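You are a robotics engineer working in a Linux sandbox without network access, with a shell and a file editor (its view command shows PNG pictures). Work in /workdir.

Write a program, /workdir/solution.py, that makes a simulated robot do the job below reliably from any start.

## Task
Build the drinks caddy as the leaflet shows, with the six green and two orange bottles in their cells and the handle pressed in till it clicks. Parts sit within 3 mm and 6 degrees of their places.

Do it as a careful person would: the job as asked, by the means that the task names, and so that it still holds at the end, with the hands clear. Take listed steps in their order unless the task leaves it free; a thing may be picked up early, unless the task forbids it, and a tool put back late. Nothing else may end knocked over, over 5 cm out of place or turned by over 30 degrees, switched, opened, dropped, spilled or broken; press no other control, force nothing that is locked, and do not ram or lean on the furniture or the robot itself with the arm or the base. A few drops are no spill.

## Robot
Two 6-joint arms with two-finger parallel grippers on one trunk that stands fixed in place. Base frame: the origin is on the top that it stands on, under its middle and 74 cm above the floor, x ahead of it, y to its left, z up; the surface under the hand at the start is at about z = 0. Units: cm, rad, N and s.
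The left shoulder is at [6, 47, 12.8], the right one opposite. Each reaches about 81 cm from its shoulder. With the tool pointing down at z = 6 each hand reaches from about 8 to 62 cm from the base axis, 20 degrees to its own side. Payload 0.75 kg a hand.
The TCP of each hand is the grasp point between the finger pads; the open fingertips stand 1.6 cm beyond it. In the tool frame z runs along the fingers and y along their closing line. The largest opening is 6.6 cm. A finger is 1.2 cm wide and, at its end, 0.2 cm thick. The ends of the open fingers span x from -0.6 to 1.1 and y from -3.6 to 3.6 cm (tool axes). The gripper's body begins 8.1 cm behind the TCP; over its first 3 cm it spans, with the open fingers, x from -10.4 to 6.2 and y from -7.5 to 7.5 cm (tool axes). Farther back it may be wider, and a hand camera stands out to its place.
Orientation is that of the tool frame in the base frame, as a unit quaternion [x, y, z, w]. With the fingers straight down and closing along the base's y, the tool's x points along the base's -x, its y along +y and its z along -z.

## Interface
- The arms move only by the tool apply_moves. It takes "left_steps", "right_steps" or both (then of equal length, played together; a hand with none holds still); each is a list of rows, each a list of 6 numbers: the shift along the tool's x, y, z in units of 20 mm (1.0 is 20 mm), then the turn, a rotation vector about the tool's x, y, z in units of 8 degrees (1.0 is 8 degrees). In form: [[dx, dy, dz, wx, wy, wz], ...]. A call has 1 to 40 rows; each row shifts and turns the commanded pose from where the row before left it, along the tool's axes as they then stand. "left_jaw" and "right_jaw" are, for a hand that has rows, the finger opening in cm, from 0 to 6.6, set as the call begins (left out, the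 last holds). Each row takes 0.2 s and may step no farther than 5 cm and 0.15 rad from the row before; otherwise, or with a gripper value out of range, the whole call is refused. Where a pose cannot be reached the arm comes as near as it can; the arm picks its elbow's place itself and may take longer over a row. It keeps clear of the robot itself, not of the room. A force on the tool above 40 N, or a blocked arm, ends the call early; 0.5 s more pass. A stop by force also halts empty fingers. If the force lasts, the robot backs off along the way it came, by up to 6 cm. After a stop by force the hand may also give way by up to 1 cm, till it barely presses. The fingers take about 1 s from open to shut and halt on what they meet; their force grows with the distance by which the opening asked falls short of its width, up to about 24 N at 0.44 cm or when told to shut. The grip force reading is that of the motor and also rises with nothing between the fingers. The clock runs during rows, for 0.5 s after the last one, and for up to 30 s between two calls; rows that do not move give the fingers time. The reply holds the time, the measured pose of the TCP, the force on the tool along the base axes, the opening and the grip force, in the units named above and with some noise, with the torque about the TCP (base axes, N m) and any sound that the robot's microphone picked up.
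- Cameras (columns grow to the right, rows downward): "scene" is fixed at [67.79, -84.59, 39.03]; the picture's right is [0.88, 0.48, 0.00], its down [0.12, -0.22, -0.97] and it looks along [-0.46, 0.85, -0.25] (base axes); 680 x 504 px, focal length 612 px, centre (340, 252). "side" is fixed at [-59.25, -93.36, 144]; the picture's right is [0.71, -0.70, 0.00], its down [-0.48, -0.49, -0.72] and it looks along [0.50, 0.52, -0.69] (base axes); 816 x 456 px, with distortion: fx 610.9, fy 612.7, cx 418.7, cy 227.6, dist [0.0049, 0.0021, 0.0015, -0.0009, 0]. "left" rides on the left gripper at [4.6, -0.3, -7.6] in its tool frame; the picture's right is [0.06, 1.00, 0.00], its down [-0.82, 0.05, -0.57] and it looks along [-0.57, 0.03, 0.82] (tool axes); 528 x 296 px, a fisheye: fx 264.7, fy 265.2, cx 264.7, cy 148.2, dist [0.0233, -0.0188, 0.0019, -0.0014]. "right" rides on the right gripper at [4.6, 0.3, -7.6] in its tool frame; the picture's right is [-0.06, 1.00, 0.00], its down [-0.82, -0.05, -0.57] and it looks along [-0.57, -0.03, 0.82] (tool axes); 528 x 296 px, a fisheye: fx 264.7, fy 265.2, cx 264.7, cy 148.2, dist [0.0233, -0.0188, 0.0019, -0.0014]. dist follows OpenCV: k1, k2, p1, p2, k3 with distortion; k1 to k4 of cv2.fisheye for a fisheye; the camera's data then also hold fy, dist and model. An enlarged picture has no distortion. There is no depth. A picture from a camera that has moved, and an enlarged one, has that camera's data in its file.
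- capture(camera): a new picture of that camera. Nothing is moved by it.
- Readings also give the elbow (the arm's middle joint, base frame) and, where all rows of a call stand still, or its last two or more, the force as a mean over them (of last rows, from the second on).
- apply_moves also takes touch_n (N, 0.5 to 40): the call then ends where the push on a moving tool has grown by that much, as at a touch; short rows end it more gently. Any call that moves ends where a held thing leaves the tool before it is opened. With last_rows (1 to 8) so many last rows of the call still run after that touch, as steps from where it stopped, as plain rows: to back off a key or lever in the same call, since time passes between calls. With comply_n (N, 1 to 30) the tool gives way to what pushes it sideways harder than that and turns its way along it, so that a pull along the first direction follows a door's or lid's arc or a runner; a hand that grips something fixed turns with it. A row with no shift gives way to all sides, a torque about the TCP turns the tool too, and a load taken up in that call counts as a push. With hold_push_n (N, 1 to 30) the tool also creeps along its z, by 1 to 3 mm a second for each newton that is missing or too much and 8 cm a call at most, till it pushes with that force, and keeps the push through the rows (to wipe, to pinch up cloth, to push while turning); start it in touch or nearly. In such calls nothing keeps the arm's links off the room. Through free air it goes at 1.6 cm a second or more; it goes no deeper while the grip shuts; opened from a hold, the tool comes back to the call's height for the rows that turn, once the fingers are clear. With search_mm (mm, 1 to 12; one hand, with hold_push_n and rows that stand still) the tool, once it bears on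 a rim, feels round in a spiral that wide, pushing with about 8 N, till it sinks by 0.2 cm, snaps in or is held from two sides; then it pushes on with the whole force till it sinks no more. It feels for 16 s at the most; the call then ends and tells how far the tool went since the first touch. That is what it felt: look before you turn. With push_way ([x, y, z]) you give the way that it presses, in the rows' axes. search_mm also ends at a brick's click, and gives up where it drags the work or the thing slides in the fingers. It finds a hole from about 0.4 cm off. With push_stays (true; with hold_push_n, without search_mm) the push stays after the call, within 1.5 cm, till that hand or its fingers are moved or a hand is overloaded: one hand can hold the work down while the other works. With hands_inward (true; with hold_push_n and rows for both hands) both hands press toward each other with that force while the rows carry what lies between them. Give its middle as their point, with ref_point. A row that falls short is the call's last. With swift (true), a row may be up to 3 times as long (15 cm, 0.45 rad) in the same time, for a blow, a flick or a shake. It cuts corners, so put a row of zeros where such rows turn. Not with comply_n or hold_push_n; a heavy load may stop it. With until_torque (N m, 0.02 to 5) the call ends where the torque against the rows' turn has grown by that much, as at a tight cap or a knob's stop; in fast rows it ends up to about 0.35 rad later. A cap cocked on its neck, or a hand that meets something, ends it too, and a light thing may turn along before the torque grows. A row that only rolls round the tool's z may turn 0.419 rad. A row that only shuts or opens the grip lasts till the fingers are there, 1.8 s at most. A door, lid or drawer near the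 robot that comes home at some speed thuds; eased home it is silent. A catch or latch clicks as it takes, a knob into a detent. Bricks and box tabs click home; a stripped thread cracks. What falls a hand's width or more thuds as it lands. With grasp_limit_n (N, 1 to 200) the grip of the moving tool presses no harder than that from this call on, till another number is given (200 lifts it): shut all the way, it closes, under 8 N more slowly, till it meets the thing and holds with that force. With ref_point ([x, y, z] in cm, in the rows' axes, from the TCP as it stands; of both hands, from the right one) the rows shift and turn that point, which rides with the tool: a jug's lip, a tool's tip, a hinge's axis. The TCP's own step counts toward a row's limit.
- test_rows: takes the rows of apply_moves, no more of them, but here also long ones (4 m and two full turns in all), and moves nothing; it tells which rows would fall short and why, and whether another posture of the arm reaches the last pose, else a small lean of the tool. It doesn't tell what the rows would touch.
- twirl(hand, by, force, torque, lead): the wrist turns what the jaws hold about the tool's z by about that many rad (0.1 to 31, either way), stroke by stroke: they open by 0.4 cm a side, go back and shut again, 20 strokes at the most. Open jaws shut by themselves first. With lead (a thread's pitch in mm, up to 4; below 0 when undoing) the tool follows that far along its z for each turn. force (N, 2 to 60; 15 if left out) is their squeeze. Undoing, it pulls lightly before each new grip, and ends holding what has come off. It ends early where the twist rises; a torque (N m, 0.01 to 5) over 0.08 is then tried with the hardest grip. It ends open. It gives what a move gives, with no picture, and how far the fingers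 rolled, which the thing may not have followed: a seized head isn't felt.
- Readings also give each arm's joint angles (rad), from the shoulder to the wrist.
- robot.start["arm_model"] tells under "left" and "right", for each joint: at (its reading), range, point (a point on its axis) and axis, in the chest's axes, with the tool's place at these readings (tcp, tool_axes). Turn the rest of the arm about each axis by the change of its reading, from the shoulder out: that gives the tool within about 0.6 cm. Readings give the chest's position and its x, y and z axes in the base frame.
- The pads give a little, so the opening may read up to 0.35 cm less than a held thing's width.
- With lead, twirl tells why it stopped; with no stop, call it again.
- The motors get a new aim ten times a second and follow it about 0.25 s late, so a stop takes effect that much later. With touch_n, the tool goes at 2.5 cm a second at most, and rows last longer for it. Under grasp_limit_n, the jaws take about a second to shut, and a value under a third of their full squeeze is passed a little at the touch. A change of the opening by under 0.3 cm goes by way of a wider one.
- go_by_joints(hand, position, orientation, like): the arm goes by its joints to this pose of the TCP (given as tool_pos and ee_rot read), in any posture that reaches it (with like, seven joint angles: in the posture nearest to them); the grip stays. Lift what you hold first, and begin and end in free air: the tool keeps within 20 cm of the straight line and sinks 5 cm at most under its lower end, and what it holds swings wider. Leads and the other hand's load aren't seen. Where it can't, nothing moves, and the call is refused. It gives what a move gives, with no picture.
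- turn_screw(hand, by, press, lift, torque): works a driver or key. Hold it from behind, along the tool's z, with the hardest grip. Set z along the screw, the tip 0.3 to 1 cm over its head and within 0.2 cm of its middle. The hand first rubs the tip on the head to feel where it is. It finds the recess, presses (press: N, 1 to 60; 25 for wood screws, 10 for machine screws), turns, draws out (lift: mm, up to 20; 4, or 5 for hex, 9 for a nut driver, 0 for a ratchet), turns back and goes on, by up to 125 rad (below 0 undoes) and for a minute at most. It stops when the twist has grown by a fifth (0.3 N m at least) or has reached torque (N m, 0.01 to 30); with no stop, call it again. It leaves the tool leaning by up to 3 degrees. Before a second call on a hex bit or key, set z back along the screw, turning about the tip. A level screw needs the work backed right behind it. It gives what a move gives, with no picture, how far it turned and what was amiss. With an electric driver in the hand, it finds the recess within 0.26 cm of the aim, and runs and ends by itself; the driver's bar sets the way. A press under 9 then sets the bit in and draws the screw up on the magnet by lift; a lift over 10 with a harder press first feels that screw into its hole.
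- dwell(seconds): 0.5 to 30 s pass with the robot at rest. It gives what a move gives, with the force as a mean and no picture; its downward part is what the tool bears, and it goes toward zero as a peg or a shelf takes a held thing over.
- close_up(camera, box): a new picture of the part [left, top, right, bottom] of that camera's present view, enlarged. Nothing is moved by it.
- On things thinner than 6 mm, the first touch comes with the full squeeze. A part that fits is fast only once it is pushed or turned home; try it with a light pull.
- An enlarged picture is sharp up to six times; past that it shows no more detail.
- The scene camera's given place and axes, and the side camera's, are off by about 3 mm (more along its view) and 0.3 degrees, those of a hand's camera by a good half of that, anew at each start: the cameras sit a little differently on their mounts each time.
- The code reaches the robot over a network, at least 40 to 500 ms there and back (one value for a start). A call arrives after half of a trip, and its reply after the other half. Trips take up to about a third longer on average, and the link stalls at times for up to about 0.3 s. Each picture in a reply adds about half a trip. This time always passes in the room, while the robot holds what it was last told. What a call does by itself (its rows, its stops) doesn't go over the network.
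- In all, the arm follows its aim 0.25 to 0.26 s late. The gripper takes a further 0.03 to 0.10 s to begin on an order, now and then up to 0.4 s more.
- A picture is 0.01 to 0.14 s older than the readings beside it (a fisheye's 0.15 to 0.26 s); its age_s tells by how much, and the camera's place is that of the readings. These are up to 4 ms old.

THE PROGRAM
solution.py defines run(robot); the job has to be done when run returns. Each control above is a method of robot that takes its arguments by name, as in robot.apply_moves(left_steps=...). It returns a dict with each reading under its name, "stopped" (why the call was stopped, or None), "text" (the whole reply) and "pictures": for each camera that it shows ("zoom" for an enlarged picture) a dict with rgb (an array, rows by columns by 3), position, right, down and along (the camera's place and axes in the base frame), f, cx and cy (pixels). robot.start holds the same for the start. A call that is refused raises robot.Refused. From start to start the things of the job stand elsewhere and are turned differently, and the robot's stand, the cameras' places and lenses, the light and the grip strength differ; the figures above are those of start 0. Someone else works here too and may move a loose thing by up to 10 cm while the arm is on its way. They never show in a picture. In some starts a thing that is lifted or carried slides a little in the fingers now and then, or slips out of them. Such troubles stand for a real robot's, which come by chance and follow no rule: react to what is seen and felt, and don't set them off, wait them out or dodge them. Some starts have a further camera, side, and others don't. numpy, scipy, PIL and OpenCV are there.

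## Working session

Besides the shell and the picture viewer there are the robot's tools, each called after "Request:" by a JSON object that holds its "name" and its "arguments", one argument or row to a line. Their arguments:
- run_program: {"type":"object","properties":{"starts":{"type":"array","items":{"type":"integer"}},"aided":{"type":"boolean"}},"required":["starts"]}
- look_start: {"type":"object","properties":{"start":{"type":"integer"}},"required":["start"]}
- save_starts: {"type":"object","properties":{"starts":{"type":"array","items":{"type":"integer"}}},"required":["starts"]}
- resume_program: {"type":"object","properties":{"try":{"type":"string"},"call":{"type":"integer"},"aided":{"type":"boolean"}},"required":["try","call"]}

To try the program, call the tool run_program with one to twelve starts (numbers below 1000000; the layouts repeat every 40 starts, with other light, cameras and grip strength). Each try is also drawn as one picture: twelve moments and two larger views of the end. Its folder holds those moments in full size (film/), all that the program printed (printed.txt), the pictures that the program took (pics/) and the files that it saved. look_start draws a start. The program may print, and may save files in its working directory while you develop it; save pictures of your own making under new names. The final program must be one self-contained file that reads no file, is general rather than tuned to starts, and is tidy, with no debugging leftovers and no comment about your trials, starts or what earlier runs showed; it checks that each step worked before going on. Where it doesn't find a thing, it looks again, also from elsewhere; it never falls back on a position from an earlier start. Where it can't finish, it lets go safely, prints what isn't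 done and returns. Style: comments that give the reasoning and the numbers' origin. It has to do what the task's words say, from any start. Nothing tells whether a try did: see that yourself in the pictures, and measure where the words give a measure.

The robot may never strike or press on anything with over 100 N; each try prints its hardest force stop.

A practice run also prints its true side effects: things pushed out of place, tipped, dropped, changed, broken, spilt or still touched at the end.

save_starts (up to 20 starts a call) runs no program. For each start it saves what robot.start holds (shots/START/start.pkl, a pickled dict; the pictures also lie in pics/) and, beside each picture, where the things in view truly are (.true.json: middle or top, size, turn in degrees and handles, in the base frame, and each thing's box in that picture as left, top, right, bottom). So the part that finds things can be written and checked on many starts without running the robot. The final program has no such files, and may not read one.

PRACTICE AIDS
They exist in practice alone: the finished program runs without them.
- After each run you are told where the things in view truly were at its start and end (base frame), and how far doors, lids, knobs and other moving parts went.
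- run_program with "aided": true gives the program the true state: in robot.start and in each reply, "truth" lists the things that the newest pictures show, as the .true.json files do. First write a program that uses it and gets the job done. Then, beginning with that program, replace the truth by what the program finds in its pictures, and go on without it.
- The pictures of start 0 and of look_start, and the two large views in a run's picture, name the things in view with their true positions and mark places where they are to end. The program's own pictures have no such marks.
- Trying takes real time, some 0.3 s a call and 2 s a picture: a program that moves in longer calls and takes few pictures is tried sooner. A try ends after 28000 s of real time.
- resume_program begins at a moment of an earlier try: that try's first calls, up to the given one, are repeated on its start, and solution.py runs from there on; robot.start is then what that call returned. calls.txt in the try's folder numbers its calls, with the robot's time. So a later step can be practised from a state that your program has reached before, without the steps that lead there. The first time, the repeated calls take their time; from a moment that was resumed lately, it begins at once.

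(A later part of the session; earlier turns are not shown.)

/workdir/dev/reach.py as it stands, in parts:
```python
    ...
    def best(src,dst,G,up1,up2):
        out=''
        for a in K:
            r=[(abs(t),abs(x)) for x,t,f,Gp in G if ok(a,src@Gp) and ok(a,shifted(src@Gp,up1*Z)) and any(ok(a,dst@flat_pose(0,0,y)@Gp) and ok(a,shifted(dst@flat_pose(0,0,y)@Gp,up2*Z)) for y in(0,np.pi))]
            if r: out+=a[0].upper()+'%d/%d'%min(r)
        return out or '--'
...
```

Request:
{"name": "run_program", "arguments": {
  "starts": [258,261,262,264,265,267,268,269,270,272,273,274],
  "aided": false
}}

```text
start 258: the program ran to its end; ended at 1183 s after 546 calls; force stops 0; side effects: none; picture: runs/023_start258/film.png
truly, at the start (base frame, cm): drinks caddy middle [25.0, -4.2, 3.5], turned 157.0 degrees; long divider middle [37.4, 35.7, 4.3], turned -77.0 degrees; short divider middle [19.8, 31.8, 4.3], turned -77.0 degrees; short divider middle [25.7, 33.1, 4.3], turned -77.0 degrees; short divider middle [31.6, 34.4, 4.3], turned -77.0 degrees; lime soda bottle middle [29.2, -30.1, 7.6], turned 27.0 degrees; lime soda bottle middle [42.2, -24.3, 7.6], turned -52.0 degrees; lime soda bottle middle [61.0, -38.0, 7.6], turned 58.0 degrees; orange soda bottle middle [55.7, -21.3, 7.6], turned 46.0 degrees; lime soda bottle middle [48.7, -35.4, 7.6], turned 16.0 degrees; lime soda bottle middle [32.8, -53.4, 7.6], turned 145.0 degrees; lime soda bottle middle [30.4, -43.0, 7.6], turned 86.0 degrees; orange soda bottle middle [13.6, -25.6, 7.6], turned -48.0 degrees; caddy handle middle [49.6, 2.2, 11.2], turned -102.0 degrees; handle holder middle [49.6, 2.2, 2.0], turned -102.0 degrees; divider holder middle [28.6, 33.8, 1.3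], turned -77.0 degrees
truly, at the end (base frame, cm): drinks caddy middle [25.0, -4.1, 3.5], turned 157.0 degrees; long divider middle [25.0, -4.1, 4.6], turned -23.0 degrees; short divider middle [25.1, -4.2, 4.6], turned 67.0 degrees; short divider middle [19.1, -1.7, 4.6], turned -113.0 degrees; short divider middle [30.9, -6.6, 4.6], turned -113.0 degrees; lime soda bottle middle [15.0, -3.3, 8.7], turned 72.0 degrees; lime soda bottle middle [20.7, -5.8, 8.7], turned 89.0 degrees; lime soda bottle middle [29.2, -2.4, 8.7], turned 118.0 degrees; orange soda bottle middle [35.2, -4.8, 8.7], turned 106.0 degrees; lime soda bottle middle [23.4, 0.2, 8.7], turned 31.0 degrees; lime soda bottle middle [26.7, -8.3, 8.7], turned -125.0 degrees; lime soda bottle middle [17.3, 2.6, 8.7], turned 162.0 degrees; orange soda bottle middle [32.6, -10.9, 8.7], turned -94.0 degrees; caddy handle middle [25.0, -4.1, 13.4], turned 157.0 degrees; divider holder middle [28.4, 33.7, 1.3], turned -78.0 degrees
Setback: the right arm stopped: stopped in row 3 (right hand): the held thing left the tool; the commanded pose is now the measured one
Setback: the right arm stopped: stopped in row 12 (right hand): the held thing left the tool; the commanded pose is now the measured one
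The caddy is built.

start 261: the program ran to its end; ended at 1129 s after 530 calls; force stops 0; side effects: none; picture: runs/023_start261/film.png
truly, at the start (base frame, cm): drinks caddy middle [20.6, 15.1, 3.5], turned -111.0 degrees; long divider middle [41.7, 41.8, 4.3], turned -85.0 degrees; short divider middle [23.8, 40.3, 4.3], turned -85.0 degrees; short divider middle [29.7, 40.8, 4.3], turned -85.0 degrees; short divider middle [35.7, 41.3, 4.3], turned -85.0 degrees; lime soda bottle middle [50.3, -39.6, 7.6], turned 40.0 degrees; lime soda bottle middle [25.8, -22.8, 7.6], turned 21.0 degrees; lime soda bottle middle [24.2, -37.4, 7.6], turned -95.0 degrees; orange soda bottle middle [7.4, -17.3, 7.6], turned 77.0 degrees; lime soda bottle middle [37.8, -23.2, 7.6], turned 95.0 degrees; lime soda bottle middle [13.4, -8.3, 7.6], turned 83.0 degrees; lime soda bottle middle [60.4, -19.5, 7.6], turned 171.0 degrees; orange soda bottle middle [11.6, -34.3, 7.6], turned -130.0 degrees; caddy handle middle [44.8, 10.2, 11.2], turned -101.0 degrees; handle holder middle [44.8, 10.2, 2.0], turned -101.0 degrees; divider holder middle [32.7, 41.0, 1.3], turned -85.0 degrees
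truly, at the end (base frame, cm): drinks caddy middle [20.6, 15.1, 3.5], turned -111.0 degrees; long divider middle [20.6, 15.1, 4.6], turned -111.0 degrees; short divider middle [20.5, 15.1, 4.6], turned -21.0 degrees; short divider middle [22.9, 21.1, 4.6], turned -21.0 degrees; short divider middle [18.3, 9.2, 4.6], turned -21.0 degrees; lime soda bottle middle [22.5, 10.8, 8.7], turned 146.0 degrees; lime soda bottle middle [16.5, 13.4, 8.7], turned 68.0 degrees; lime soda bottle middle [24.8, 17.1, 8.7], turned -79.0 degrees; orange soda bottle middle [14.0, 7.4, 8.7], turned 76.0 degrees; lime soda bottle middle [18.7, 19.3, 8.7], turned -144.0 degrees; lime soda bottle middle [27.2, 22.8, 8.7], turned 114.0 degrees; lime soda bottle middle [21.2, 25.2, 8.7], turned -38.0 degrees; orange soda bottle middle [20.0, 5.0, 8.7], turned -39.0 degrees; caddy handle middle [20.6, 15.1, 13.4], turned -111.0 degrees; divider holder middle [32.7, 41.0, 1.3], turned -85.0 degrees
The caddy is built.

start 262: the program ran to its end; ended at 1155 s after 534 calls; force stops 0; side effects: none; picture: runs/023_start262/film.png
truly, at the start (base frame, cm): drinks caddy middle [29.9, -0.3, 3.5], turned 102.0 degrees; long divider middle [34.6, 30.3, 4.3], turned -78.0 degrees; short divider middle [17.0, 26.6, 4.3], turned -78.0 degrees; short divider middle [22.9, 27.8, 4.3], turned -78.0 degrees; short divider middle [28.8, 29.1, 4.3], turned -78.0 degrees; lime soda bottle middle [20.4, -54.2, 7.6], turned -166.0 degrees; lime soda bottle middle [10.1, -15.3, 7.6], turned 130.0 degrees; lime soda bottle middle [56.8, -36.2, 7.6], turned -125.0 degrees; orange soda bottle middle [44.8, -37.7, 7.6], turned -10.0 degrees; lime soda bottle middle [41.2, -25.9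, 7.6], turned -147.0 degrees; lime soda bottle middle [46.5, -58.1, 7.6], turned -103.0 degrees; lime soda bottle middle [14.7, -24.0, 7.6], turned 162.0 degrees; orange soda bottle middle [23.4, -24.5, 7.6], turned -97.0 degrees; caddy handle middle [56.1, -11.8, 11.2], turned -87.0 degrees; divider holder middle [25.8, 28.4, 1.3], turned -78.0 degrees; handle holder middle [56.1, -11.8, 2.0], turned -87.0 degrees
truly, at the end (base frame, cm): drinks caddy middle [29.8, -0.2, 3.5], turned 102.0 degrees; long divider middle [29.9, -0.2, 4.6], turned -78.0 degrees; short divider middle [28.6, 6.0, 4.6], turned -168.0 degrees; short divider middle [31.1, -6.4, 4.6], turned -168.0 degrees; short divider middle [29.9, -0.2, 4.6], turned 12.0 degrees; lime soda bottle middle [27.5, -4.0, 8.7], turned -72.0 degrees; lime soda bottle middle [32.4, 3.7, 8.7], turned 104.0 degrees; lime soda bottle middle [31.2, 9.9, 8.7], turned -91.0 degrees; orange soda bottle middle [35.0, -8.7, 8.7], turned 42.0 degrees; lime soda bottle middle [25.0, 8.5, 8.7], turned -113.0 degrees; lime soda bottle middle [33.8, -2.6, 8.7], turned -41.0 degrees; lime soda bottle middle [26.3, 2.5, 8.7], turned 166.0 degrees; orange soda bottle middle [28.8, -10.2, 8.7], turned -94.0 degrees; caddy handle middle [29.8, -0.2, 13.4], turned -78.0 degrees; divider holder middle [25.8, 28.4, 1.3], turned -78.0 degrees
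The caddy is built.

start 264: the program ran to its end; ended at 1229 s after 533 calls; force stops 0; side effects: none; picture: runs/023_start264/film.png
truly, at the start (base frame, cm): drinks caddy middle [36.4, 0.5, 3.5], turned -95.0 degrees; long divider middle [40.6, 36.1, 4.3], turned -100.0 degrees; short divider middle [22.9, 39.4, 4.3], turned -100.0 degrees; short divider middle [28.8, 38.3, 4.3], turned -100.0 degrees; short divider middle [34.7, 37.2, 4.3], turned -100.0 degrees; lime soda bottle middle [67.4, -9.8, 7.6], turned 156.0 degrees; lime soda bottle middle [22.7, 9.3, 7.6], turned 50.0 degrees; lime soda bottle middle [63.1, -30.2, 7.6], turned 35.0 degrees; orange soda bottle middle [39.0, -31.1, 7.6], turned -68.0 degrees; lime soda bottle middle [52.6, -36.1, 7.6], turned 9.0 degrees; lime soda bottle middle [36.5, -41.2, 7.6], turned -85.0 degrees; lime soda bottle middle [20.0, -47.6, 7.6], turned -139.0 degrees; orange soda bottle middle [10.7, -20.3, 7.6], turned 132.0 degrees; caddy handle middle [51.0, -1.2, 11.2], turned -92.0 degrees; handle holder middle [51.0, -1.2, 2.0], turned -92.0 degrees; divider holder middle [31.7, 37.8, 1.3], turned -100.0 degrees
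truly, at the end (base frame, cm): drinks caddy middle [36.3, 0.6, 3.5], turned -95.0 degrees; long divider middle [36.4, 0.6, 4.6], turned 85.0 degrees; short divider middle [36.9, 6.9, 4.6], turned -5.0 degrees; short divider middle [36.3, 0.5, 4.6], turned -5.0 degrees; short divider middle [35.8, -5.8, 4.6], turned 175.0 degrees; lime soda bottle middle [40.5, 9.7, 8.7], turned -96.0 degrees; lime soda bottle middle [34.1, 10.4, 8.7], turned 67.0 degrees; lime soda bottle middle [40.0, 3.6, 8.7], turned 97.0 degrees; orange soda bottle middle [32.3, -8.8, 8.7], turned -40.0 degrees; lime soda bottle middle [39.5, -2.8, 8.7], turned 59.0 degrees; lime soda bottle middle [33.4, 4.0, 8.7], turned -41.0 degrees; lime soda bottle middle [33.0, -2.3, 8.7], turned -136.0 degrees; orange soda bottle middle [38.8, -9.1, 8.7], turned 105.0 degrees; caddy handle middle [36.3, 0.6, 13.4], turned -95.0 degrees; divider holder middle [31.6, 37.9, 1.3], turned -100.0 degrees
The caddy is built.

start 265: the program ran to its end; ended at 1222 s after 557 calls; force stops 0; side effects: none; picture: runs/023_start265/film.png
truly, at the start (base frame, cm): drinks caddy middle [29.6, -1.2, 3.5], turned -91.0 degrees; long divider middle [34.6, 32.2, 4.3], turned -124.0 degrees; short divider middle [19.6, 42.2, 4.3], turned -124.0 degrees; short divider middle [24.6, 38.9, 4.3], turned -124.0 degrees; short divider middle [29.6, 35.5, 4.3], turned -124.0 degrees; lime soda bottle middle [61.6, -19.4, 7.6], turned -5.0 degrees; lime soda bottle middle [15.2, -10.4, 7.6], turned -42.0 degrees; lime soda bottle middle [15.0, -19.9, 7.6], turned 141.0 degrees; orange soda bottle middle [34.8, -41.0, 7.6], turned 2.0 degrees; lime soda bottle middle [26.1, -50.8, 7.6],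 turned -43.0 degrees; lime soda bottle middle [42.3, -21.8, 7.6], turned 14.0 degrees; lime soda bottle middle [47.8, -33.8, 7.6], turned 167.0 degrees; orange soda bottle middle [24.5, -29.1, 7.6], turned 50.0 degrees; caddy handle middle [50.9, 2.0, 11.2], turned -71.0 degrees; handle holder middle [50.9, 2.0, 2.0], turned -71.0 degrees; divider holder middle [27.1, 37.2, 1.3], turned -124.0 degrees
truly, at the end (base frame, cm): drinks caddy middle [29.5, -1.1, 3.5], turned -91.0 degrees; long divider middle [29.5, -1.1, 4.6], turned 89.0 degrees; short divider middle [29.7, 5.3, 4.6], turned -1.0 degrees; short divider middle [29.4, -7.5, 4.6], turned 179.0 degrees; short divider middle [29.6, -1.0, 4.6], turned -1.0 degrees; lime soda bottle middle [33.0, 8.5, 8.7], turned 17.0 degrees; lime soda bottle middle [26.3, -4.3, 8.7], turned -66.0 degrees; lime soda bottle middle [26.4, 2.4, 8.7], turned 133.0 degrees; orange soda bottle middle [32.7, -10.6, 8.7], turned 54.0 degrees; lime soda bottle middle [26.5, 8.7, 8.7], turned 54.0 degrees; lime soda bottle middle [32.9, -4.1, 8.7], turned 33.0 degrees; lime soda bottle middle [32.7, 2.1, 8.7], turned -152.0 degrees; orange soda bottle middle [26.3, -10.6, 8.7], turned 57.0 degrees; caddy handle middle [29.5, -1.1, 13.4], turned -91.0 degrees; divider holder middle [26.9, 37.3, 1.3], turned -123.0 degrees
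Setback: the right arm stopped: stopped in row 1 (right hand): the held thing left the tool; the commanded pose is now the measured one
The caddy is built.

start 267: the program ran to its end; ended at 1073 s after 481 calls; force stops 0; side effects: none; picture: runs/023_start267/film.png
truly, at the start (base frame, cm): drinks caddy middle [22.4, 5.1, 3.5], turned -36.0 degrees; long divider middle [49.2, 36.0, 4.3], turned -85.0 degrees; short divider middle [31.3, 34.5, 4.3], turned -85.0 degrees; short divider middle [37.3, 35.0, 4.3], turned -85.0 degrees; short divider middle [43.3, 35.5, 4.3], turned -85.0 degrees; lime soda bottle middle [60.4, -11.0, 7.6], turned 2.0 degrees; lime soda bottle middle [54.1, -26.9, 7.6], turned 32.0 degrees; lime soda bottle middle [31.1, -16.9, 7.6], turned 2.0 degrees; orange soda bottle middle [30.2, -32.6, 7.6], turned -4.0 degrees; lime soda bottle middle [24.8, -40.9, 7.6], turned -130.0 degrees; lime soda bottle middle [37.9, -36.2, 7.6], turned 8.0 degrees; lime soda bottle middle [49.9, -36.3, 7.6], turned -171.0 degrees; orange soda bottle middle [13.5, -27.9, 7.6], turned 150.0 degrees; caddy handle middle [50.4, 4.7, 11.2], turned -90.0 degrees; handle holder middle [50.4, 4.7, 2.0], turned -90.0 degrees; divider holder middle [40.3, 35.2, 1.3], turned -85.0 degrees
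truly, at the end (base frame, cm): drinks caddy middle [22.4, 5.2, 3.5], turned -36.0 degrees; long divider middle [22.4, 5.2, 4.6], turned -36.0 degrees; short divider middle [17.2, 8.9, 4.6], turned -127.0 degrees; short divider middle [27.5, 1.4, 4.6], turned 54.0 degrees; short divider middle [22.4, 5.2, 4.6], turned -126.0 degrees; lime soda bottle middle [21.6, 9.7, 8.7], turned 32.0 degrees; lime soda bottle middle [16.5, 13.6, 8.7], turned 108.0 degrees; lime soda bottle middle [22.9, 0.8, 8.7], turned 32.0 degrees; orange soda bottle middle [32.0, 2.1, 8.7], turned 42.0 degrees; lime soda bottle middle [18.1, 4.7, 8.7], turned -70.0 degrees; lime soda bottle middle [12.7, 8.3, 8.7], turned 69.0 degrees; lime soda bottle middle [26.9, 5.9, 8.7], turned -110.0 degrees; orange soda bottle middle [28.3, -3.1, 8.7], turned 166.0 degrees; caddy handle middle [22.4, 5.2, 13.4], turned -37.0 degrees; divider holder middle [40.4, 35.2, 1.3], turned -85.0 degrees
The caddy is built.

start 268: the program ran to its end; ended at 1234 s after 522 calls; force stops 0; side effects: none; picture: runs/023_start268/film.png
truly, at the start (base frame, cm): drinks caddy middle [28.0, 6.2, 3.5], turned -13.0 degrees; long divider middle [35.5, 35.8, 4.3], turned -67.0 degrees; short divider middle [18.9, 28.8, 4.3], turned -67.0 degrees; short divider middle [24.4, 31.1, 4.3], turned -67.0 degrees; short divider middle [29.9, 33.4, 4.3], turned -67.0 degrees; lime soda bottle middle [39.8, -17.2, 7.6], turned 37.0 degrees; lime soda bottle middle [32.6, -50.5, 7.6], turned -32.0 degrees; lime soda bottle middle [47.4, -48.1, 7.6], turned 72.0 degrees; orange soda bottle middle [54.7, -36.0, 7.6], turned 170.0 degrees; lime soda bottle middle [43.9, -33.6, 7.6], turned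 54.0 degrees; lime soda bottle middle [24.1, -10.6, 7.6], turned 56.0 degrees; lime soda bottle middle [32.1, -29.2, 7.6], turned -177.0 degrees; orange soda bottle middle [20.3, -46.9, 7.6], turned 17.0 degrees; caddy handle middle [52.2, -9.6, 11.2], turned -82.0 degrees; divider holder middle [27.2, 32.3, 1.3], turned -67.0 degrees; caddy leaflet middle [68.7, 34.6, 13.3], turned -93.0 degrees
truly, at the end (base frame, cm): drinks caddy middle [27.9, 6.2, 3.5], turned -13.0 degrees; long divider middle [27.9, 6.2, 4.6], turned -13.0 degrees; short divider middle [28.0, 6.2, 4.6], turned 77.0 degrees; short divider middle [21.7, 7.6, 4.6], turned -103.0 degrees; short divider middle [34.2, 4.8, 4.6], turned -103.0 degrees; lime soda bottle middle [31.7, 8.5, 8.7], turned 78.0 degrees; lime soda bottle middle [19.3, 11.5, 8.7], turned 53.0 degrees; lime soda bottle middle [24.4, 3.7, 8.7], turned 127.0 degrees; orange soda bottle middle [36.5, 1.1, 8.7], turned 180.0 degrees; lime soda bottle middle [30.5, 2.6, 8.7], turned 94.0 degrees; lime soda bottle middle [25.5, 10.0, 8.7], turned 74.0 degrees; lime soda bottle middle [18.0, 5.4, 8.7], turned -152.0 degrees; orange soda bottle middle [38.0, 7.3, 8.7], turned 147.0 degrees; caddy handle middle [27.9, 6.2, 13.4], turned -13.0 degrees; divider holder middle [27.1, 32.3, 1.3], turned -67.0 degrees
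Setback: the left arm stopped: stopped in row 9 (left hand): the held thing left the tool; the commanded pose is now the measured one
The caddy is built.

start 269: the program ran to its end; ended at 1102 s after 525 calls; force stops 0; side effects: none; picture: runs/023_start269/film.png
truly, at the start (base frame, cm): drinks caddy middle [27.2, 11.2, 3.5], turned -78.0 degrees; long divider middle [43.6, 46.7, 4.3], turned -75.0 degrees; short divider middle [26.2, 42.0, 4.3], turned -75.0 degrees; short divider middle [32.0, 43.6, 4.3], turned -75.0 degrees; short divider middle [37.8, 45.2, 4.3], turned -75.0 degrees; lime soda bottle middle [63.8, 2.4, 7.6], turned -97.0 degrees; lime soda bottle middle [19.2, -17.4, 7.6], turned -5.0 degrees; lime soda bottle middle [39.5, -19.1, 7.6], turned -88.0 degrees; orange soda bottle middle [34.0, -43.7, 7.6], turned 51.0 degrees; lime soda bottle middle [45.7, -10.5, 7.6], turned 61.0 degrees; lime soda bottle middle [28.4, -24.8, 7.6], turned 2.0 degrees; lime soda bottle middle [30.8, -16.3, 7.6], turned -71.0 degrees; orange soda bottle middle [16.9, -31.3, 7.6], turned -54.0 degrees; caddy handle middle [47.9, 14.9, 11.2], turned -96.0 degrees; handle holder middle [47.9, 14.9, 2.0], turned -96.0 degrees; divider holder middle [34.9, 44.4, 1.3], turned -75.0 degrees
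truly, at the end (base frame, cm): drinks caddy middle [27.2, 11.2, 3.5], turned -78.0 degrees; long divider middle [27.2, 11.2, 4.6], turned -78.0 degrees; short divider middle [25.9, 17.5, 4.6], turned 12.0 degrees; short divider middle [27.3, 11.2, 4.6], turned -168.0 degrees; short divider middle [28.6, 4.9, 4.6], turned -168.0 degrees; lime soda bottle middle [29.8, 14.9, 8.7], turned 12.0 degrees; lime soda bottle middle [22.1, 19.9, 8.7], turned 59.0 degrees; lime soda bottle middle [24.9, 7.5, 8.7], turned -53.0 degrees; orange soda bottle middle [32.4, 2.4, 8.7], turned 100.0 degrees; lime soda bottle middle [23.4, 13.8, 8.7], turned 111.0 degrees; lime soda bottle middle [31.1, 8.8, 8.7], turned 6.0 degrees; lime soda bottle middle [28.2, 21.2, 8.7], turned -66.0 degrees; orange soda bottle middle [26.0, 1.3, 8.7], turned -34.0 degrees; caddy handle middle [27.2, 11.2, 13.4], turned -78.0 degrees; divider holder middle [34.9, 44.4, 1.3], turned -75.0 degrees
The caddy is built.

start 270: the program ran to its end; ended at 1183 s after 525 calls; force stops 0; side effects: none; picture: runs/023_start270/film.png
truly, at the start (base frame, cm): drinks caddy middle [26.4, 10.8, 3.5], turned 60.0 degrees; long divider middle [44.9, 49.3, 4.3], turned -62.0 degrees; short divider middle [29.0, 40.8, 4.3], turned -62.0 degrees; short divider middle [34.3, 43.7, 4.3], turned -62.0 degrees; short divider middle [39.6, 46.5, 4.3], turned -62.0 degrees; lime soda bottle middle [48.2, -10.3, 7.6], turned 90.0 degrees; lime soda bottle middle [45.5, -36.9, 7.6], turned 179.0 degrees; lime soda bottle middle [35.7, -17.0, 7.6], turned -129.0 degrees; orange soda bottle middle [18.9, -16.9, 7.6], turned 158.0 degrees; lime soda bottle middle [10.6, -29.7, 7.6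], turned 144.0 degrees; lime soda bottle middle [25.4, -27.2, 7.6], turned 111.0 degrees; lime soda bottle middle [47.5, -21.4, 7.6], turned 69.0 degrees; orange soda bottle middle [37.0, -34.5, 7.6], turned -116.0 degrees; caddy handle middle [50.2, 11.2, 11.2], turned -78.0 degrees; handle holder middle [50.2, 11.2, 2.0], turned -78.0 degrees
truly, at the end (base frame, cm): drinks caddy middle [26.4, 10.8, 3.5], turned 60.0 degrees; long divider middle [26.4, 10.9, 4.6], turned -120.0 degrees; short divider middle [29.7, 16.4, 4.6], turned -30.0 degrees; short divider middle [26.4, 10.8, 4.6], turned -30.0 degrees; short divider middle [23.2, 5.4, 4.6], turned -30.0 degrees; lime soda bottle middle [30.9, 12.2, 8.7], turned 112.0 degrees; lime soda bottle middle [22.1, 9.8, 8.7], turned -114.0 degrees; lime soda bottle middle [28.7, 20.6, 8.7], turned -137.0 degrees; orange soda bottle middle [18.8, 4.2, 8.7], turned 165.0 degrees; lime soda bottle middle [34.1, 17.6, 8.7], turned 46.0 degrees; lime soda bottle middle [25.2, 15.4, 8.7], turned 133.0 degrees; lime soda bottle middle [27.5, 6.5, 8.7], turned 120.0 degrees; orange soda bottle middle [24.3, 1.2, 8.7], turned -49.0 degrees; caddy handle middle [26.4, 10.8, 13.4], turned -121.0 degrees; divider holder middle [36.4, 44.8, 1.3], turned -62.0 degrees
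The caddy is built.

start 272: the program ran to its end; ended at 1102 s after 535 calls; force stops 0; side effects: none; picture: runs/023_start272/film.png
truly, at the start (base frame, cm): drinks caddy middle [16.8, 16.0, 3.5], turned 179.0 degrees; long divider middle [53.7, 43.0, 4.3], turned -87.0 degrees; short divider middle [35.7, 42.1, 4.3], turned -87.0 degrees; short divider middle [41.7, 42.4, 4.3], turned -87.0 degrees; short divider middle [47.7, 42.7, 4.3], turned -87.0 degrees; lime soda bottle middle [61.2, 13.7, 7.6], turned 82.0 degrees; lime soda bottle middle [29.4, -29.3, 7.6], turned -151.0 degrees; lime soda bottle middle [36.6, -40.0, 7.6], turned -88.0 degrees; orange soda bottle middle [28.0, -5.1, 7.6], turned -92.0 degrees; lime soda bottle middle [25.3, -12.9, 7.6], turned 8.0 degrees; lime soda bottle middle [17.1, 1.3, 7.6], turned -138.0 degrees; lime soda bottle middle [44.6, -17.6, 7.6], turned -23.0 degrees; orange soda bottle middle [57.2, -25.8, 7.6], turned -8.0 degrees; caddy handle middle [49.8, 8.1, 11.2], turned -97.0 degrees; handle holder middle [49.8, 8.1, 2.0], turned -97.0 degrees; divider holder middle [44.7, 42.6, 1.3], turned -87.0 degrees
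truly, at the end (base frame, cm): drinks caddy middle [16.8, 16.0, 3.5], turned 179.0 degrees; long divider middle [16.8, 15.9, 4.6], turned -1.0 degrees; short divider middle [16.7, 16.0, 4.6], turned -91.0 degrees; short divider middle [10.4, 16.1, 4.6], turned -91.0 degrees; short divider middle [23.2, 15.8, 4.6], turned -92.0 degrees; lime soda bottle middle [13.6, 19.0, 8.7], turned 73.0 degrees; lime soda bottle middle [13.6, 12.8, 8.7], turned -100.0 degrees; lime soda bottle middle [7.0, 13.1, 8.7], turned -22.0 degrees; orange soda bottle middle [26.6, 18.8, 8.7], turned -56.0 degrees; lime soda bottle middle [19.9, 18.9, 8.7], turned 16.0 degrees; lime soda bottle middle [7.2, 19.2, 8.7], turned -146.0 degrees; lime soda bottle middle [20.0, 12.8, 8.7], turned 44.0 degrees; orange soda bottle middle [26.4, 12.6, 8.7], turned 103.0 degrees; caddy handle middle [16.8, 16.0, 13.4], turned -1.0 degrees; divider holder middle [44.6, 42.6, 1.3], turned -87.0 degrees
The caddy is built.

start 273: the program ran to its end; ended at 1041 s after 509 calls; force stops 0; side effects: none; picture: runs/023_start273/film.png
truly, at the start (base frame, cm): drinks caddy middle [28.4, 4.0, 3.5], turned -74.0 degrees; long divider middle [54.3, 32.6, 4.3], turned -96.0 degrees; short divider middle [36.4, 34.5, 4.3], turned -96.0 degrees; short divider middle [42.4, 33.9, 4.3], turned -96.0 degrees; short divider middle [48.3, 33.2, 4.3], turned -96.0 degrees; lime soda bottle middle [30.2, -22.6, 7.6], turned -116.0 degrees; lime soda bottle middle [60.5, -25.5, 7.6], turned 14.0 degrees; lime soda bottle middle [38.1, -46.9, 7.6], turned 155.0 degrees; orange soda bottle middle [40.8, -21.9, 7.6], turned 59.0 degrees; lime soda bottle middle [47.0, -41.5, 7.6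], turned -35.0 degrees; lime soda bottle middle [12.2, -23.9, 7.6], turned -26.0 degrees; lime soda bottle middle [65.0, -5.3, 7.6], turned -56.0 degrees; orange soda bottle middle [21.1, -51.7, 7.6], turned -4.0 degrees; caddy handle middle [50.2, 0.2, 11.2], turned -93.0 degrees; handle holder middle [50.2, 0.2, 2.0], turned -93.0 degrees; divider holder middle [45.4, 33.5, 1.3], turned -96.0 degrees
truly, at the end (base frame, cm): drinks caddy middle [28.3, 4.2, 3.5], turned -75.0 degrees; long divider middle [28.3, 4.2, 4.6], turned -75.0 degrees; short divider middle [26.7, 10.3, 4.6], turned 15.0 degrees; short divider middle [28.4, 4.2, 4.6], turned -165.0 degrees; short divider middle [30.0, -2.0, 4.6], turned -165.0 degrees; lime soda bottle middle [26.2, 0.4, 8.7], turned -93.0 degrees; lime soda bottle middle [30.7, 8.2, 8.7], turned 52.0 degrees; lime soda bottle middle [22.6, 12.7, 8.7], turned -107.0 degrees; orange soda bottle middle [34.2, -4.1, 8.7], turned 82.0 degrees; lime soda bottle middle [32.3, 2.2, 8.7], turned 18.0 degrees; lime soda bottle middle [24.4, 6.4, 8.7], turned -18.0 degrees; lime soda bottle middle [28.9, 14.3, 8.7], turned 27.0 degrees; orange soda bottle middle [27.9, -5.9, 8.7], turned 109.0 degrees; caddy handle middle [28.3, 4.2, 13.4], turned -75.0 degrees
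The caddy is built.

start 274: the program ran to its end; ended at 1078 s after 508 calls; force stops 0; side effects: none; picture: runs/023_start274/film.png
truly, at the start (base frame, cm): drinks caddy middle [32.5, 15.2, 3.5], turned -115.0 degrees; long divider middle [50.6, 45.2, 4.3], turned -83.0 degrees; short divider middle [32.7, 43.1, 4.3], turned -83.0 degrees; short divider middle [38.7, 43.8, 4.3], turned -83.0 degrees; short divider middle [44.7, 44.5, 4.3], turned -83.0 degrees; lime soda bottle middle [67.7, -8.5, 7.6], turned 40.0 degrees; lime soda bottle middle [19.8, -7.2, 7.6], turned -115.0 degrees; lime soda bottle middle [36.6, -36.4, 7.6], turned 68.0 degrees; orange soda bottle middle [53.1, -17.8, 7.6], turned -34.0 degrees; lime soda bottle middle [36.3, -8.7, 7.6], turned 105.0 degrees; lime soda bottle middle [12.1, -24.2, 7.6], turned -117.0 degrees; lime soda bottle middle [45.8, -26.7, 7.6], turned 30.0 degrees; orange soda bottle middle [30.0, -25.8, 7.6], turned 5.0 degrees; caddy handle middle [52.2, 5.6, 11.2], turned -83.0 degrees; divider holder middle [41.7, 44.1, 1.3], turned -83.0 degrees; handle holder middle [52.2, 5.6, 2.0], turned -83.0 degrees
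truly, at the end (base frame, cm): drinks caddy middle [32.5, 15.2, 3.5], turned -115.0 degrees; long divider middle [32.5, 15.2, 4.6], turned -115.0 degrees; short divider middle [35.2, 20.9, 4.6], turned -25.0 degrees; short divider middle [29.7, 9.5, 4.6], turned -25.0 degrees; short divider middle [32.5, 15.2, 4.6], turned -25.0 degrees; lime soda bottle middle [39.5, 22.4, 8.7], turned 143.0 degrees; lime soda bottle middle [31.1, 19.3, 8.7], turned -87.0 degrees; lime soda bottle middle [28.2, 13.7, 8.7], turned 95.0 degrees; orange soda bottle middle [31.3, 5.4, 8.7], turned -7.0 degrees; lime soda bottle middle [33.8, 25.4, 8.7], turned 117.0 degrees; lime soda bottle middle [36.9, 16.6, 8.7], turned -105.0 degrees; lime soda bottle middle [34.1, 11.0, 8.7], turned -4.0 degrees; orange soda bottle middle [25.5, 8.1, 8.7], turned 32.0 degrees; caddy handle middle [32.5, 15.2, 13.4], turned -116.0 degrees; divider holder middle [41.3, 44.1, 1.3], turned -83.0 degrees
The caddy is built.
```

```bash
cd /workdir; cp solution.py /tmp/solution_023.py; cat > dev/tol.py <<'E'
"""tol.py FILE: lines 'start cx cy yaw | long,3 shorts,8 bottles,handle xy' -> worst offsets from the nominal places"""
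import sys,numpy as np
for l in open(sys.argv[1]):
    a,b=l.split('|');s,cx,cy,yaw=map(float,a.split());p=np.array(b.split(),float).reshape(-1,2)-(cx,cy)
    z=p@[1,1j];best=None
    for y in np.radians(yaw+np.linspace(-.5,.5,11)):      # the yaw is given to a degree only
        q=z*np.exp(-1j*y)
        cells=np.array([x*6.4+1j*k*3.2 for x in(-1.5,-.5,.5,1.5) for k in(-1,1)])
        i=np.abs(q[4:12,None]-cells).argmin(1)
        d=np.r_[abs(q[0]),np.abs(q[1:4,None]-np.array([-6.4,0,6.4])).min(1),np.abs(q[4:12]-cells[i]),abs(q[12])]
        if best is None or d@d<best[0]@best[0]: best=d,i
    d,i=best
    print(int(s),'dividers %.2f bottles %.2f handle %.2f'%(d[:4].max(),d[4:12].max(),d[12]),'cells full',len(set(i))==8,'orange at end',sorted(i[[3,7]]) in([0,1],[6,7]))
E
cat > /tmp/e023 <<'E'
258 25.0 -4.1 157|25.0 -4.1 25.1 -4.2 19.1 -1.7 30.9 -6.6 15.0 -3.3 20.7 -5.8 29.2 -2.4 35.2 -4.8 23.4 0.2 26.7 -8.3 17.3 2.6 32.6 -10.9 25.0 -4.1
261 20.6 15.1 -111|20.6 15.1 20.5 15.1 22.9 21.1 18.3 9.2 22.5 10.8 16.5 13.4 24.8 17.1 14.0 7.4 18.7 19.3 27.2 22.8 21.2 25.2 20.0 5.0 20.6 15.1
262 29.8 -0.2 102|29.9 -0.2 28.6 6.0 31.1 -6.4 29.9 -0.2 27.5 -4.0 32.4 3.7 31.2 9.9 35.0 -8.7 25.0 8.5 33.8 -2.6 26.3 2.5 28.8 -10.2 29.8 -0.2
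264 36.3 0.6 -95|36.4 0.6 36.9 6.9 36.3 0.5 35.8 -5.8 40.5 9.7 34.1 10.4 40.0 3.6 32.3 -8.8 39.5 -2.8 33.4 4.0 33.0 -2.3 38.8 -9.1 36.3 0.6
265 29.5 -1.1 -91|29.5 -1.1 29.7 5.3 29.4 -7.5 29.6 -1.0 33.0 8.5 26.3 -4.3 26.4 2.4 32.7 -10.6 26.5 8.7 32.9 -4.1 32.7 2.1 26.3 -10.6 29.5 -1.1
267 22.4 5.2 -36|22.4 5.2 17.2 8.9 27.5 1.4 22.4 5.2 21.6 9.7 16.5 13.6 22.9 0.8 32.0 2.1 18.1 4.7 12.7 8.3 26.9 5.9 28.3 -3.1 22.4 5.2
268 27.9 6.2 -13|27.9 6.2 28.0 6.2 21.7 7.6 34.2 4.8 31.7 8.5 19.3 11.5 24.4 3.7 36.5 1.1 30.5 2.6 25.5 10.0 18.0 5.4 38.0 7.3 27.9 6.2
269 27.2 11.2 -78|27.2 11.2 25.9 17.5 27.3 11.2 28.6 4.9 29.8 14.9 22.1 19.9 24.9 7.5 32.4 2.4 23.4 13.8 31.1 8.8 28.2 21.2 26.0 1.3 27.2 11.2
270 26.4 10.8 60|26.4 10.9 29.7 16.4 26.4 10.8 23.2 5.4 30.9 12.2 22.1 9.8 28.7 20.6 18.8 4.2 34.1 17.6 25.2 15.4 27.5 6.5 24.3 1.2 26.4 10.8
272 16.8 16.0 179|16.8 15.9 16.7 16.0 10.4 16.1 23.2 15.8 13.6 19.0 13.6 12.8 7.0 13.1 26.6 18.8 19.9 18.9 7.2 19.2 20.0 12.8 26.4 12.6 16.8 16.0
273 28.3 4.2 -75|28.3 4.2 26.7 10.3 28.4 4.2 30.0 -2.0 26.2 0.4 30.7 8.2 22.6 12.7 34.2 -4.1 32.3 2.2 24.4 6.4 28.9 14.3 27.9 -5.9 28.3 4.2
274 32.5 15.2 -115|32.5 15.2 35.2 20.9 29.7 9.5 32.5 15.2 39.5 22.4 31.1 19.3 28.2 13.7 31.3 5.4 33.8 25.4 36.9 16.6 34.1 11.0 25.5 8.1 32.5 15.2
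E
python3 dev/tol.py /tmp/e023; ls runs/023_start258; head -3 runs/023_start258/calls.txt; grep -v -E 'apply_moves$|capture$|close_up$|go_by_joints$|test_rows$' runs/023_start258/calls.txt | head -5
```

```text
258 dividers 0.14 bottles 0.15 handle 0.00 cells full True orange at end True
261 dividers 0.10 bottles 0.20 handle 0.00 cells full True orange at end True
262 dividers 0.11 bottles 0.35 handle 0.00 cells full True orange at end True
264 dividers 0.10 bottles 0.30 handle 0.00 cells full True orange at end True
265 dividers 0.14 bottles 0.34 handle 0.00 cells full True orange at end True
267 dividers 0.10 bottles 0.25 handle 0.00 cells full True orange at end True
268 dividers 0.10 bottles 0.33 handle 0.00 cells full True orange at end True
269 dividers 0.10 bottles 0.19 handle 0.00 cells full True orange at end True
270 dividers 0.12 bottles 0.30 handle 0.00 cells full True orange at end True
272 dividers 0.10 bottles 0.29 handle 0.00 cells full True orange at end True
273 dividers 0.13 bottles 0.27 handle 0.00 cells full True orange at end True
274 dividers 0.09 bottles 0.25 handle 0.00 cells full True orange at end True
calls.txt
film
film.png
pics
printed.txt
solution.py
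1 1.0 s go_by_joints
2 4.1 s apply_moves
3 5.1 s go_by_joints
```

View /workdir/runs/023_start258/film.png

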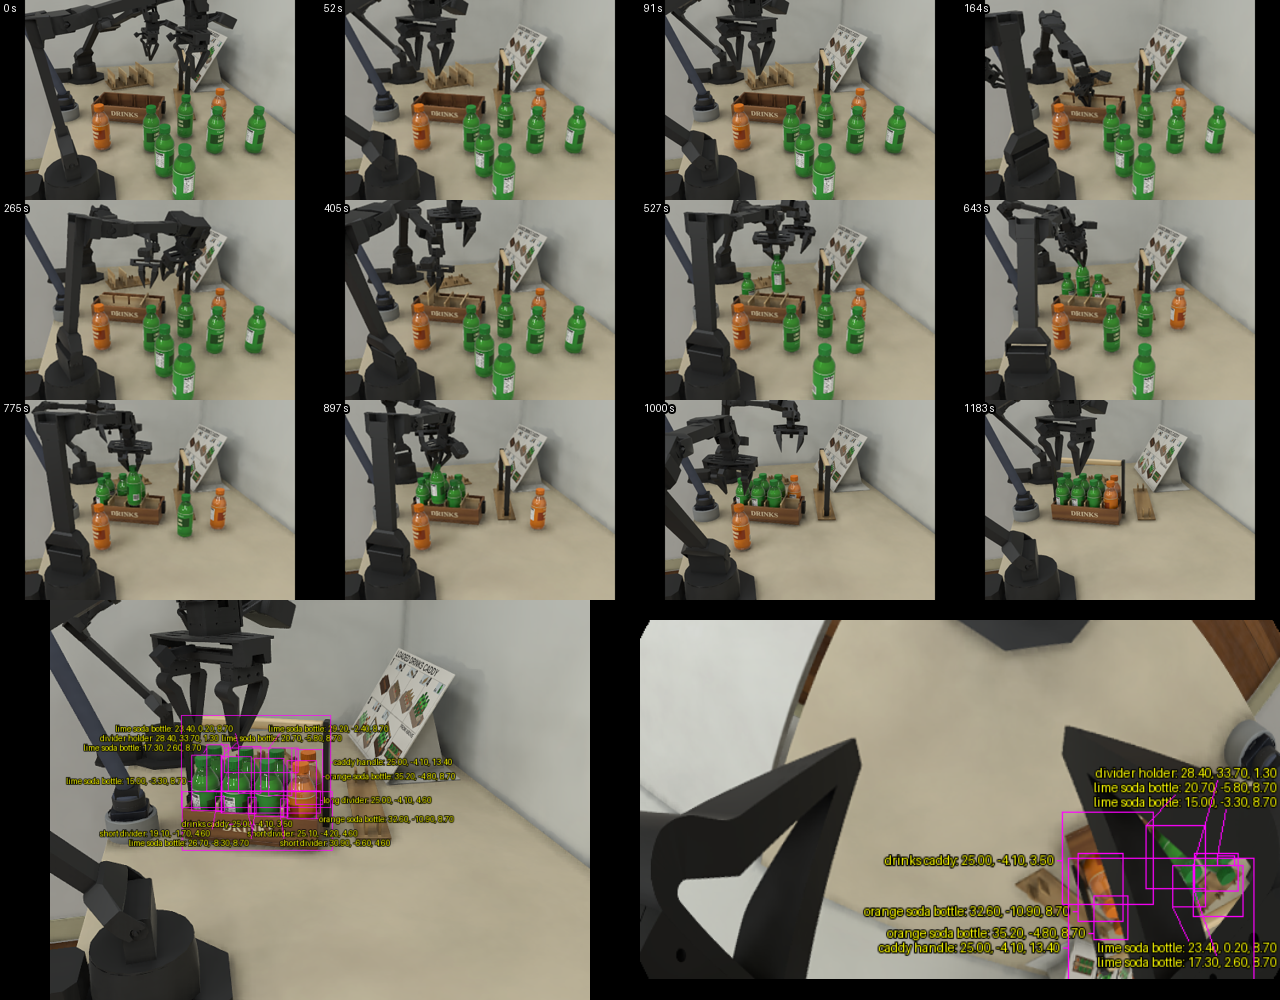

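```bash
cd /workdir; python3 - <<'E'
import numpy as np
allq=[]
for l in open('/tmp/e023'):
    a,b=l.split('|');s,cx,cy,yaw=map(float,a.split());p=np.array(b.split(),float).reshape(-1,2)
    z=p@[1,1j];c=(z[:4].sum()+z[12]+2*(cx+1j*cy))/7;z=z-c;best=None
    for y in np.radians(yaw+np.linspace(-.5,.5,11)):
        q=z*np.exp(-1j*y)
        cells=np.array([x*6.4+1j*k*3.2 for x in(-1.5,-.5,.5,1.5) for k in(-1,1)])
        i=np.abs(q[4:12,None]-cells).argmin(1);d=q[4:12]-cells[i]
        e=(abs(d)**2).sum()+6*(np.abs(q[1:4,None]-np.array([-6.4,0,6.4])).min(1)**2).sum()
        if best is None or e<best[0]: best=e,d[np.argsort(i)]
    print(int(s),' '.join('%5.2f,%5.2f'%(v.real,v.imag) for v in best[1]));allq.append(best[1])
q=np.array(allq);print(q.mean(0).round(2),q.real.std(),q.imag.std());print(np.sort(abs(q).ravel())[::-1][:20].round(2))
E
grep -E 'MOVE|lower|settle|miss|grip' runs/022_start241/notes.txt | awk '/MOVE green/{n++} n==2||n==3' | cut -c1-150
```

```text
258 -0.06,-0.11 -0.01, 0.12  0.01,-0.01  0.04,-0.00 -0.04,-0.17  0.14, 0.01  0.11,-0.03 -0.04,-0.10
261 -0.01, 0.08  0.02, 0.14 -0.00,-0.09 -0.19,-0.01 -0.11, 0.03  0.11, 0.16 -0.01,-0.10  0.03,-0.04
262  0.24,-0.16  0.01,-0.18  0.06,-0.20 -0.06,-0.15  0.11,-0.08  0.15,-0.27  0.03,-0.14 -0.11,-0.19
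264  0.00, 0.12  0.14, 0.16  0.04,-0.02 -0.14, 0.19 -0.05, 0.13 -0.12, 0.25  0.09, 0.00 -0.18, 0.10
265 -0.13, 0.00 -0.04, 0.10 -0.23, 0.01 -0.04,-0.08  0.07, 0.03 -0.25, 0.22 -0.03, 0.14 -0.14, 0.14
267 -0.06,-0.01 -0.12, 0.11  0.03, 0.28 -0.10,-0.02 -0.19,-0.04  0.02, 0.04  0.07, 0.01 -0.02,-0.01
268  0.09, 0.25  0.02, 0.09  0.30,-0.01  0.00,-0.02  0.09, 0.25 -0.02,-0.13 -0.12, 0.09 -0.01, 0.07
269  0.02, 0.01  0.03,-0.15 -0.14, 0.00  0.12, 0.09 -0.07, 0.15 -0.04, 0.08 -0.18,-0.08  0.09, 0.01
270  0.22, 0.13  0.01,-0.01  0.01, 0.06  0.11,-0.01  0.25, 0.02  0.11, 0.16  0.12, 0.01 -0.03,-0.22
272 -0.15, 0.17 -0.08,-0.03  0.15, 0.21 -0.08,-0.10  0.05, 0.24 -0.08, 0.04  0.05, 0.17  0.12,-0.12
273 -0.14,-0.04  0.01, 0.05  0.02, 0.01 -0.03, 0.16 -0.12, 0.14 -0.23, 0.10  0.00, 0.09 -0.05, 0.24
274 -0.17,-0.00  0.08, 0.03  0.10, 0.18  0.04, 0.18 -0.00,-0.02 -0.10, 0.07 -0.18,-0.05 -0.24,-0.05
[-0.01+0.04j  0.01+0.04j  0.03+0.04j -0.03+0.02j -0.  +0.06j -0.03+0.06j
 -0.  +0.01j -0.05-0.01j] 0.11235419956873782 0.12039323492788077
[0.33 0.31 0.3  0.29 0.28 0.28 0.27 0.27 0.25 0.25 0.25 0.25 0.25 0.24
 0.24 0.24 0.23 0.23 0.22 0.22]
[197] MOVE green bottle right 2.45 [ 36.85 -31.61] [31.02  6.83] [ 0.   0.  14.5] [ 0.5   0.   -0.87] False
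[201]   settle [-0.02 -0.07 -0.19] [-0.03 -0.11  0.4 ]
[203]   settle [0.   0.03 0.06] [-0.2  -0.01  0.04]
[204] grip green bottle 2.96 [-0.   -0.   -0.06  0.    0.   -0.  ] [-0.09  0.02 -0.12 -0.    0.   -0.  ]
[210]   miss [ 0.11  0.03 13.45  0.45 -0.43  0.1 ] hold [-0.05 -0.01 -0.18 -0.17 -0.37  0.1 ]
[213]   miss [-0.02  0.1   9.83  0.24  0.04  0.42] hold [-0.04 -0.02 -0.21 -0.3  -0.34  0.17]
[214]   lower 9.00 [ 0.1   0.02  8.95 -0.27 -0.31  0.02] [ 6.  10.9  0.7]
[215]   lower 8.10 [-0.01  0.05  8.1   0.04 -0.04 -0.04] [ 4.  10.7  0.5]
[216]   lower 7.40 [ 0.07  0.04  7.42  0.06 -0.05 -0.08] [ 6.4 11.3  1. ]
[217]   lower 6.50 [-0.06 -0.18  6.57 -0.26  0.14  0.01] [ 3.8  8.7 -1. ]
[218]   lower 5.70 [-0.07 -0.1   5.85 -0.2  -0.01 -0.06] [ 4.   8.5 -0.3]
[219]   lower 4.90 [-0.22 -0.15  4.62 -0.12  0.5  -0.12] [ 2.2  4.9 -3.4]
[220]   lower 4.10 [-0.2  -0.04  4.12 -0.08  0.07 -0.15] [-0.3  1.6 -4. ]
[221]   lower 3.70 [-0.06 -0.01  3.71 -0.14 -0.02 -0.13] [-0.1 -0.1 -0.5]
[222]   lower 2.60 [-0.03 -0.06  2.51 -0.08  0.08 -0.03] [0.3 0.4 0.2]
[223]   lower 1.50 [-0.08 -0.02  1.36  0.04  0.17 -0.17] [0.3 0.4 0.2]
[224]   lower 0.40 [ 0.06 -0.06  0.38 -0.17  0.03 -0.16] [-0.5 -0.6  0.8]
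[224]   settle [-0.07 -0.02  0.01] [0.22 0.03 0.06]
[225]   lower 0.00 [ 0.1  -0.02  0.22  0.02 -0.1  -0.03] [ 2.8  6.2 -1.1]
[226]   lower -0.30 [ 0.23 -0.02 -0.03 -0.03 -0.46 -0.11] [3.6 6.4 2.5]
[232]   miss [ 0.14 -0.05 -0.01  0.12  0.09  0.  ] hold [-0.04 -0.02 -0.21 -0.3  -0.36  0.18]
[232] MOVE green bottle right 2.16 [  7.97 -31.86] [24.63  6.63] [ 0.   0.  14.5] [ 0.5   0.   -0.87] False
[237]   settle [-0.09 -0.02 -0.07] [-0.02  0.23  0.37]
[239]   settle [0.11 0.09 0.  ] [0.07 0.09 0.15]
[240] grip green bottle 2.96 [-0.11 -0.   -0.   -0.   -0.   -0.  ] [-0.01 -0.   -0.03 -0.    0.01 -0.  ]
[246]   miss [-0.17 -0.31 16.99 -0.45  0.16  0.01] hold [ 0.04  0.02 -0.07  0.16  0.3  -0.09]
[249]   miss [-0.08 -0.16  9.93 -0.38  0.16  0.59] hold [-0.    0.01 -0.07  0.14  0.41 -0.08]
[250]   lower 9.00 [-0.01 -0.22  9.14 -0.44 -0.15  0.13] [3.6 9.9 0.4]
[251]   lower 8.10 [ 0.1  -0.13  8.23 -0.34 -0.12  0.39] [4.  9.9 0.5]
[252]   lower 7.40 [ 0.09 -0.04  7.53  0.01 -0.4   0.03] [ 2.3  7.9 -1.8]
[253]   lower 6.50 [-0.07 -0.05  6.3  -0.01  0.31 -0.23] [ 1.6  4.9 -0.9]
[254]   lower 5.70 [-0.2  -0.13  5.82 -0.17  0.11 -0.06] [ 2.4  6.9 -2.2]
[255]   lower 4.90 [-0.19 -0.03  4.68 -0.16  0.56 -0.12] [-0.2 -2.3 -1.4]
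[256]   lower 4.10 [-0.22  0.09  4.01  0.27  0.31 -0.13] [ 1.1  5.1 -2.2]
[257]   lower 2.60 [ 0.06  0.03  2.62 -0.   -0.08  0.06] [ 0.2  1.2 -0.1]
[258]   lower 1.50 [ 0.05  0.04  1.41 -0.04 -0.09  0.3 ] [ 0.9 -0.7  0.4]
[259]   lower 0.40 [-0.03  0.06  0.28  0.07  0.02  0.24] [-0.2  0.2 -0.9]
[259]   settle [0.06 0.04 0.05] [-0.18  0.02 -0.18]
[260]   lower 0.00 [-0.    0.06 -0.    0.04 -0.1   0.15] [0.4 0.6 2. ]
[266]   miss [-0.04  0.06  0.01 -0.06  0.12  0.  ] hold [ 0.    0.01 -0.07  0.15  0.41 -0.09]
```

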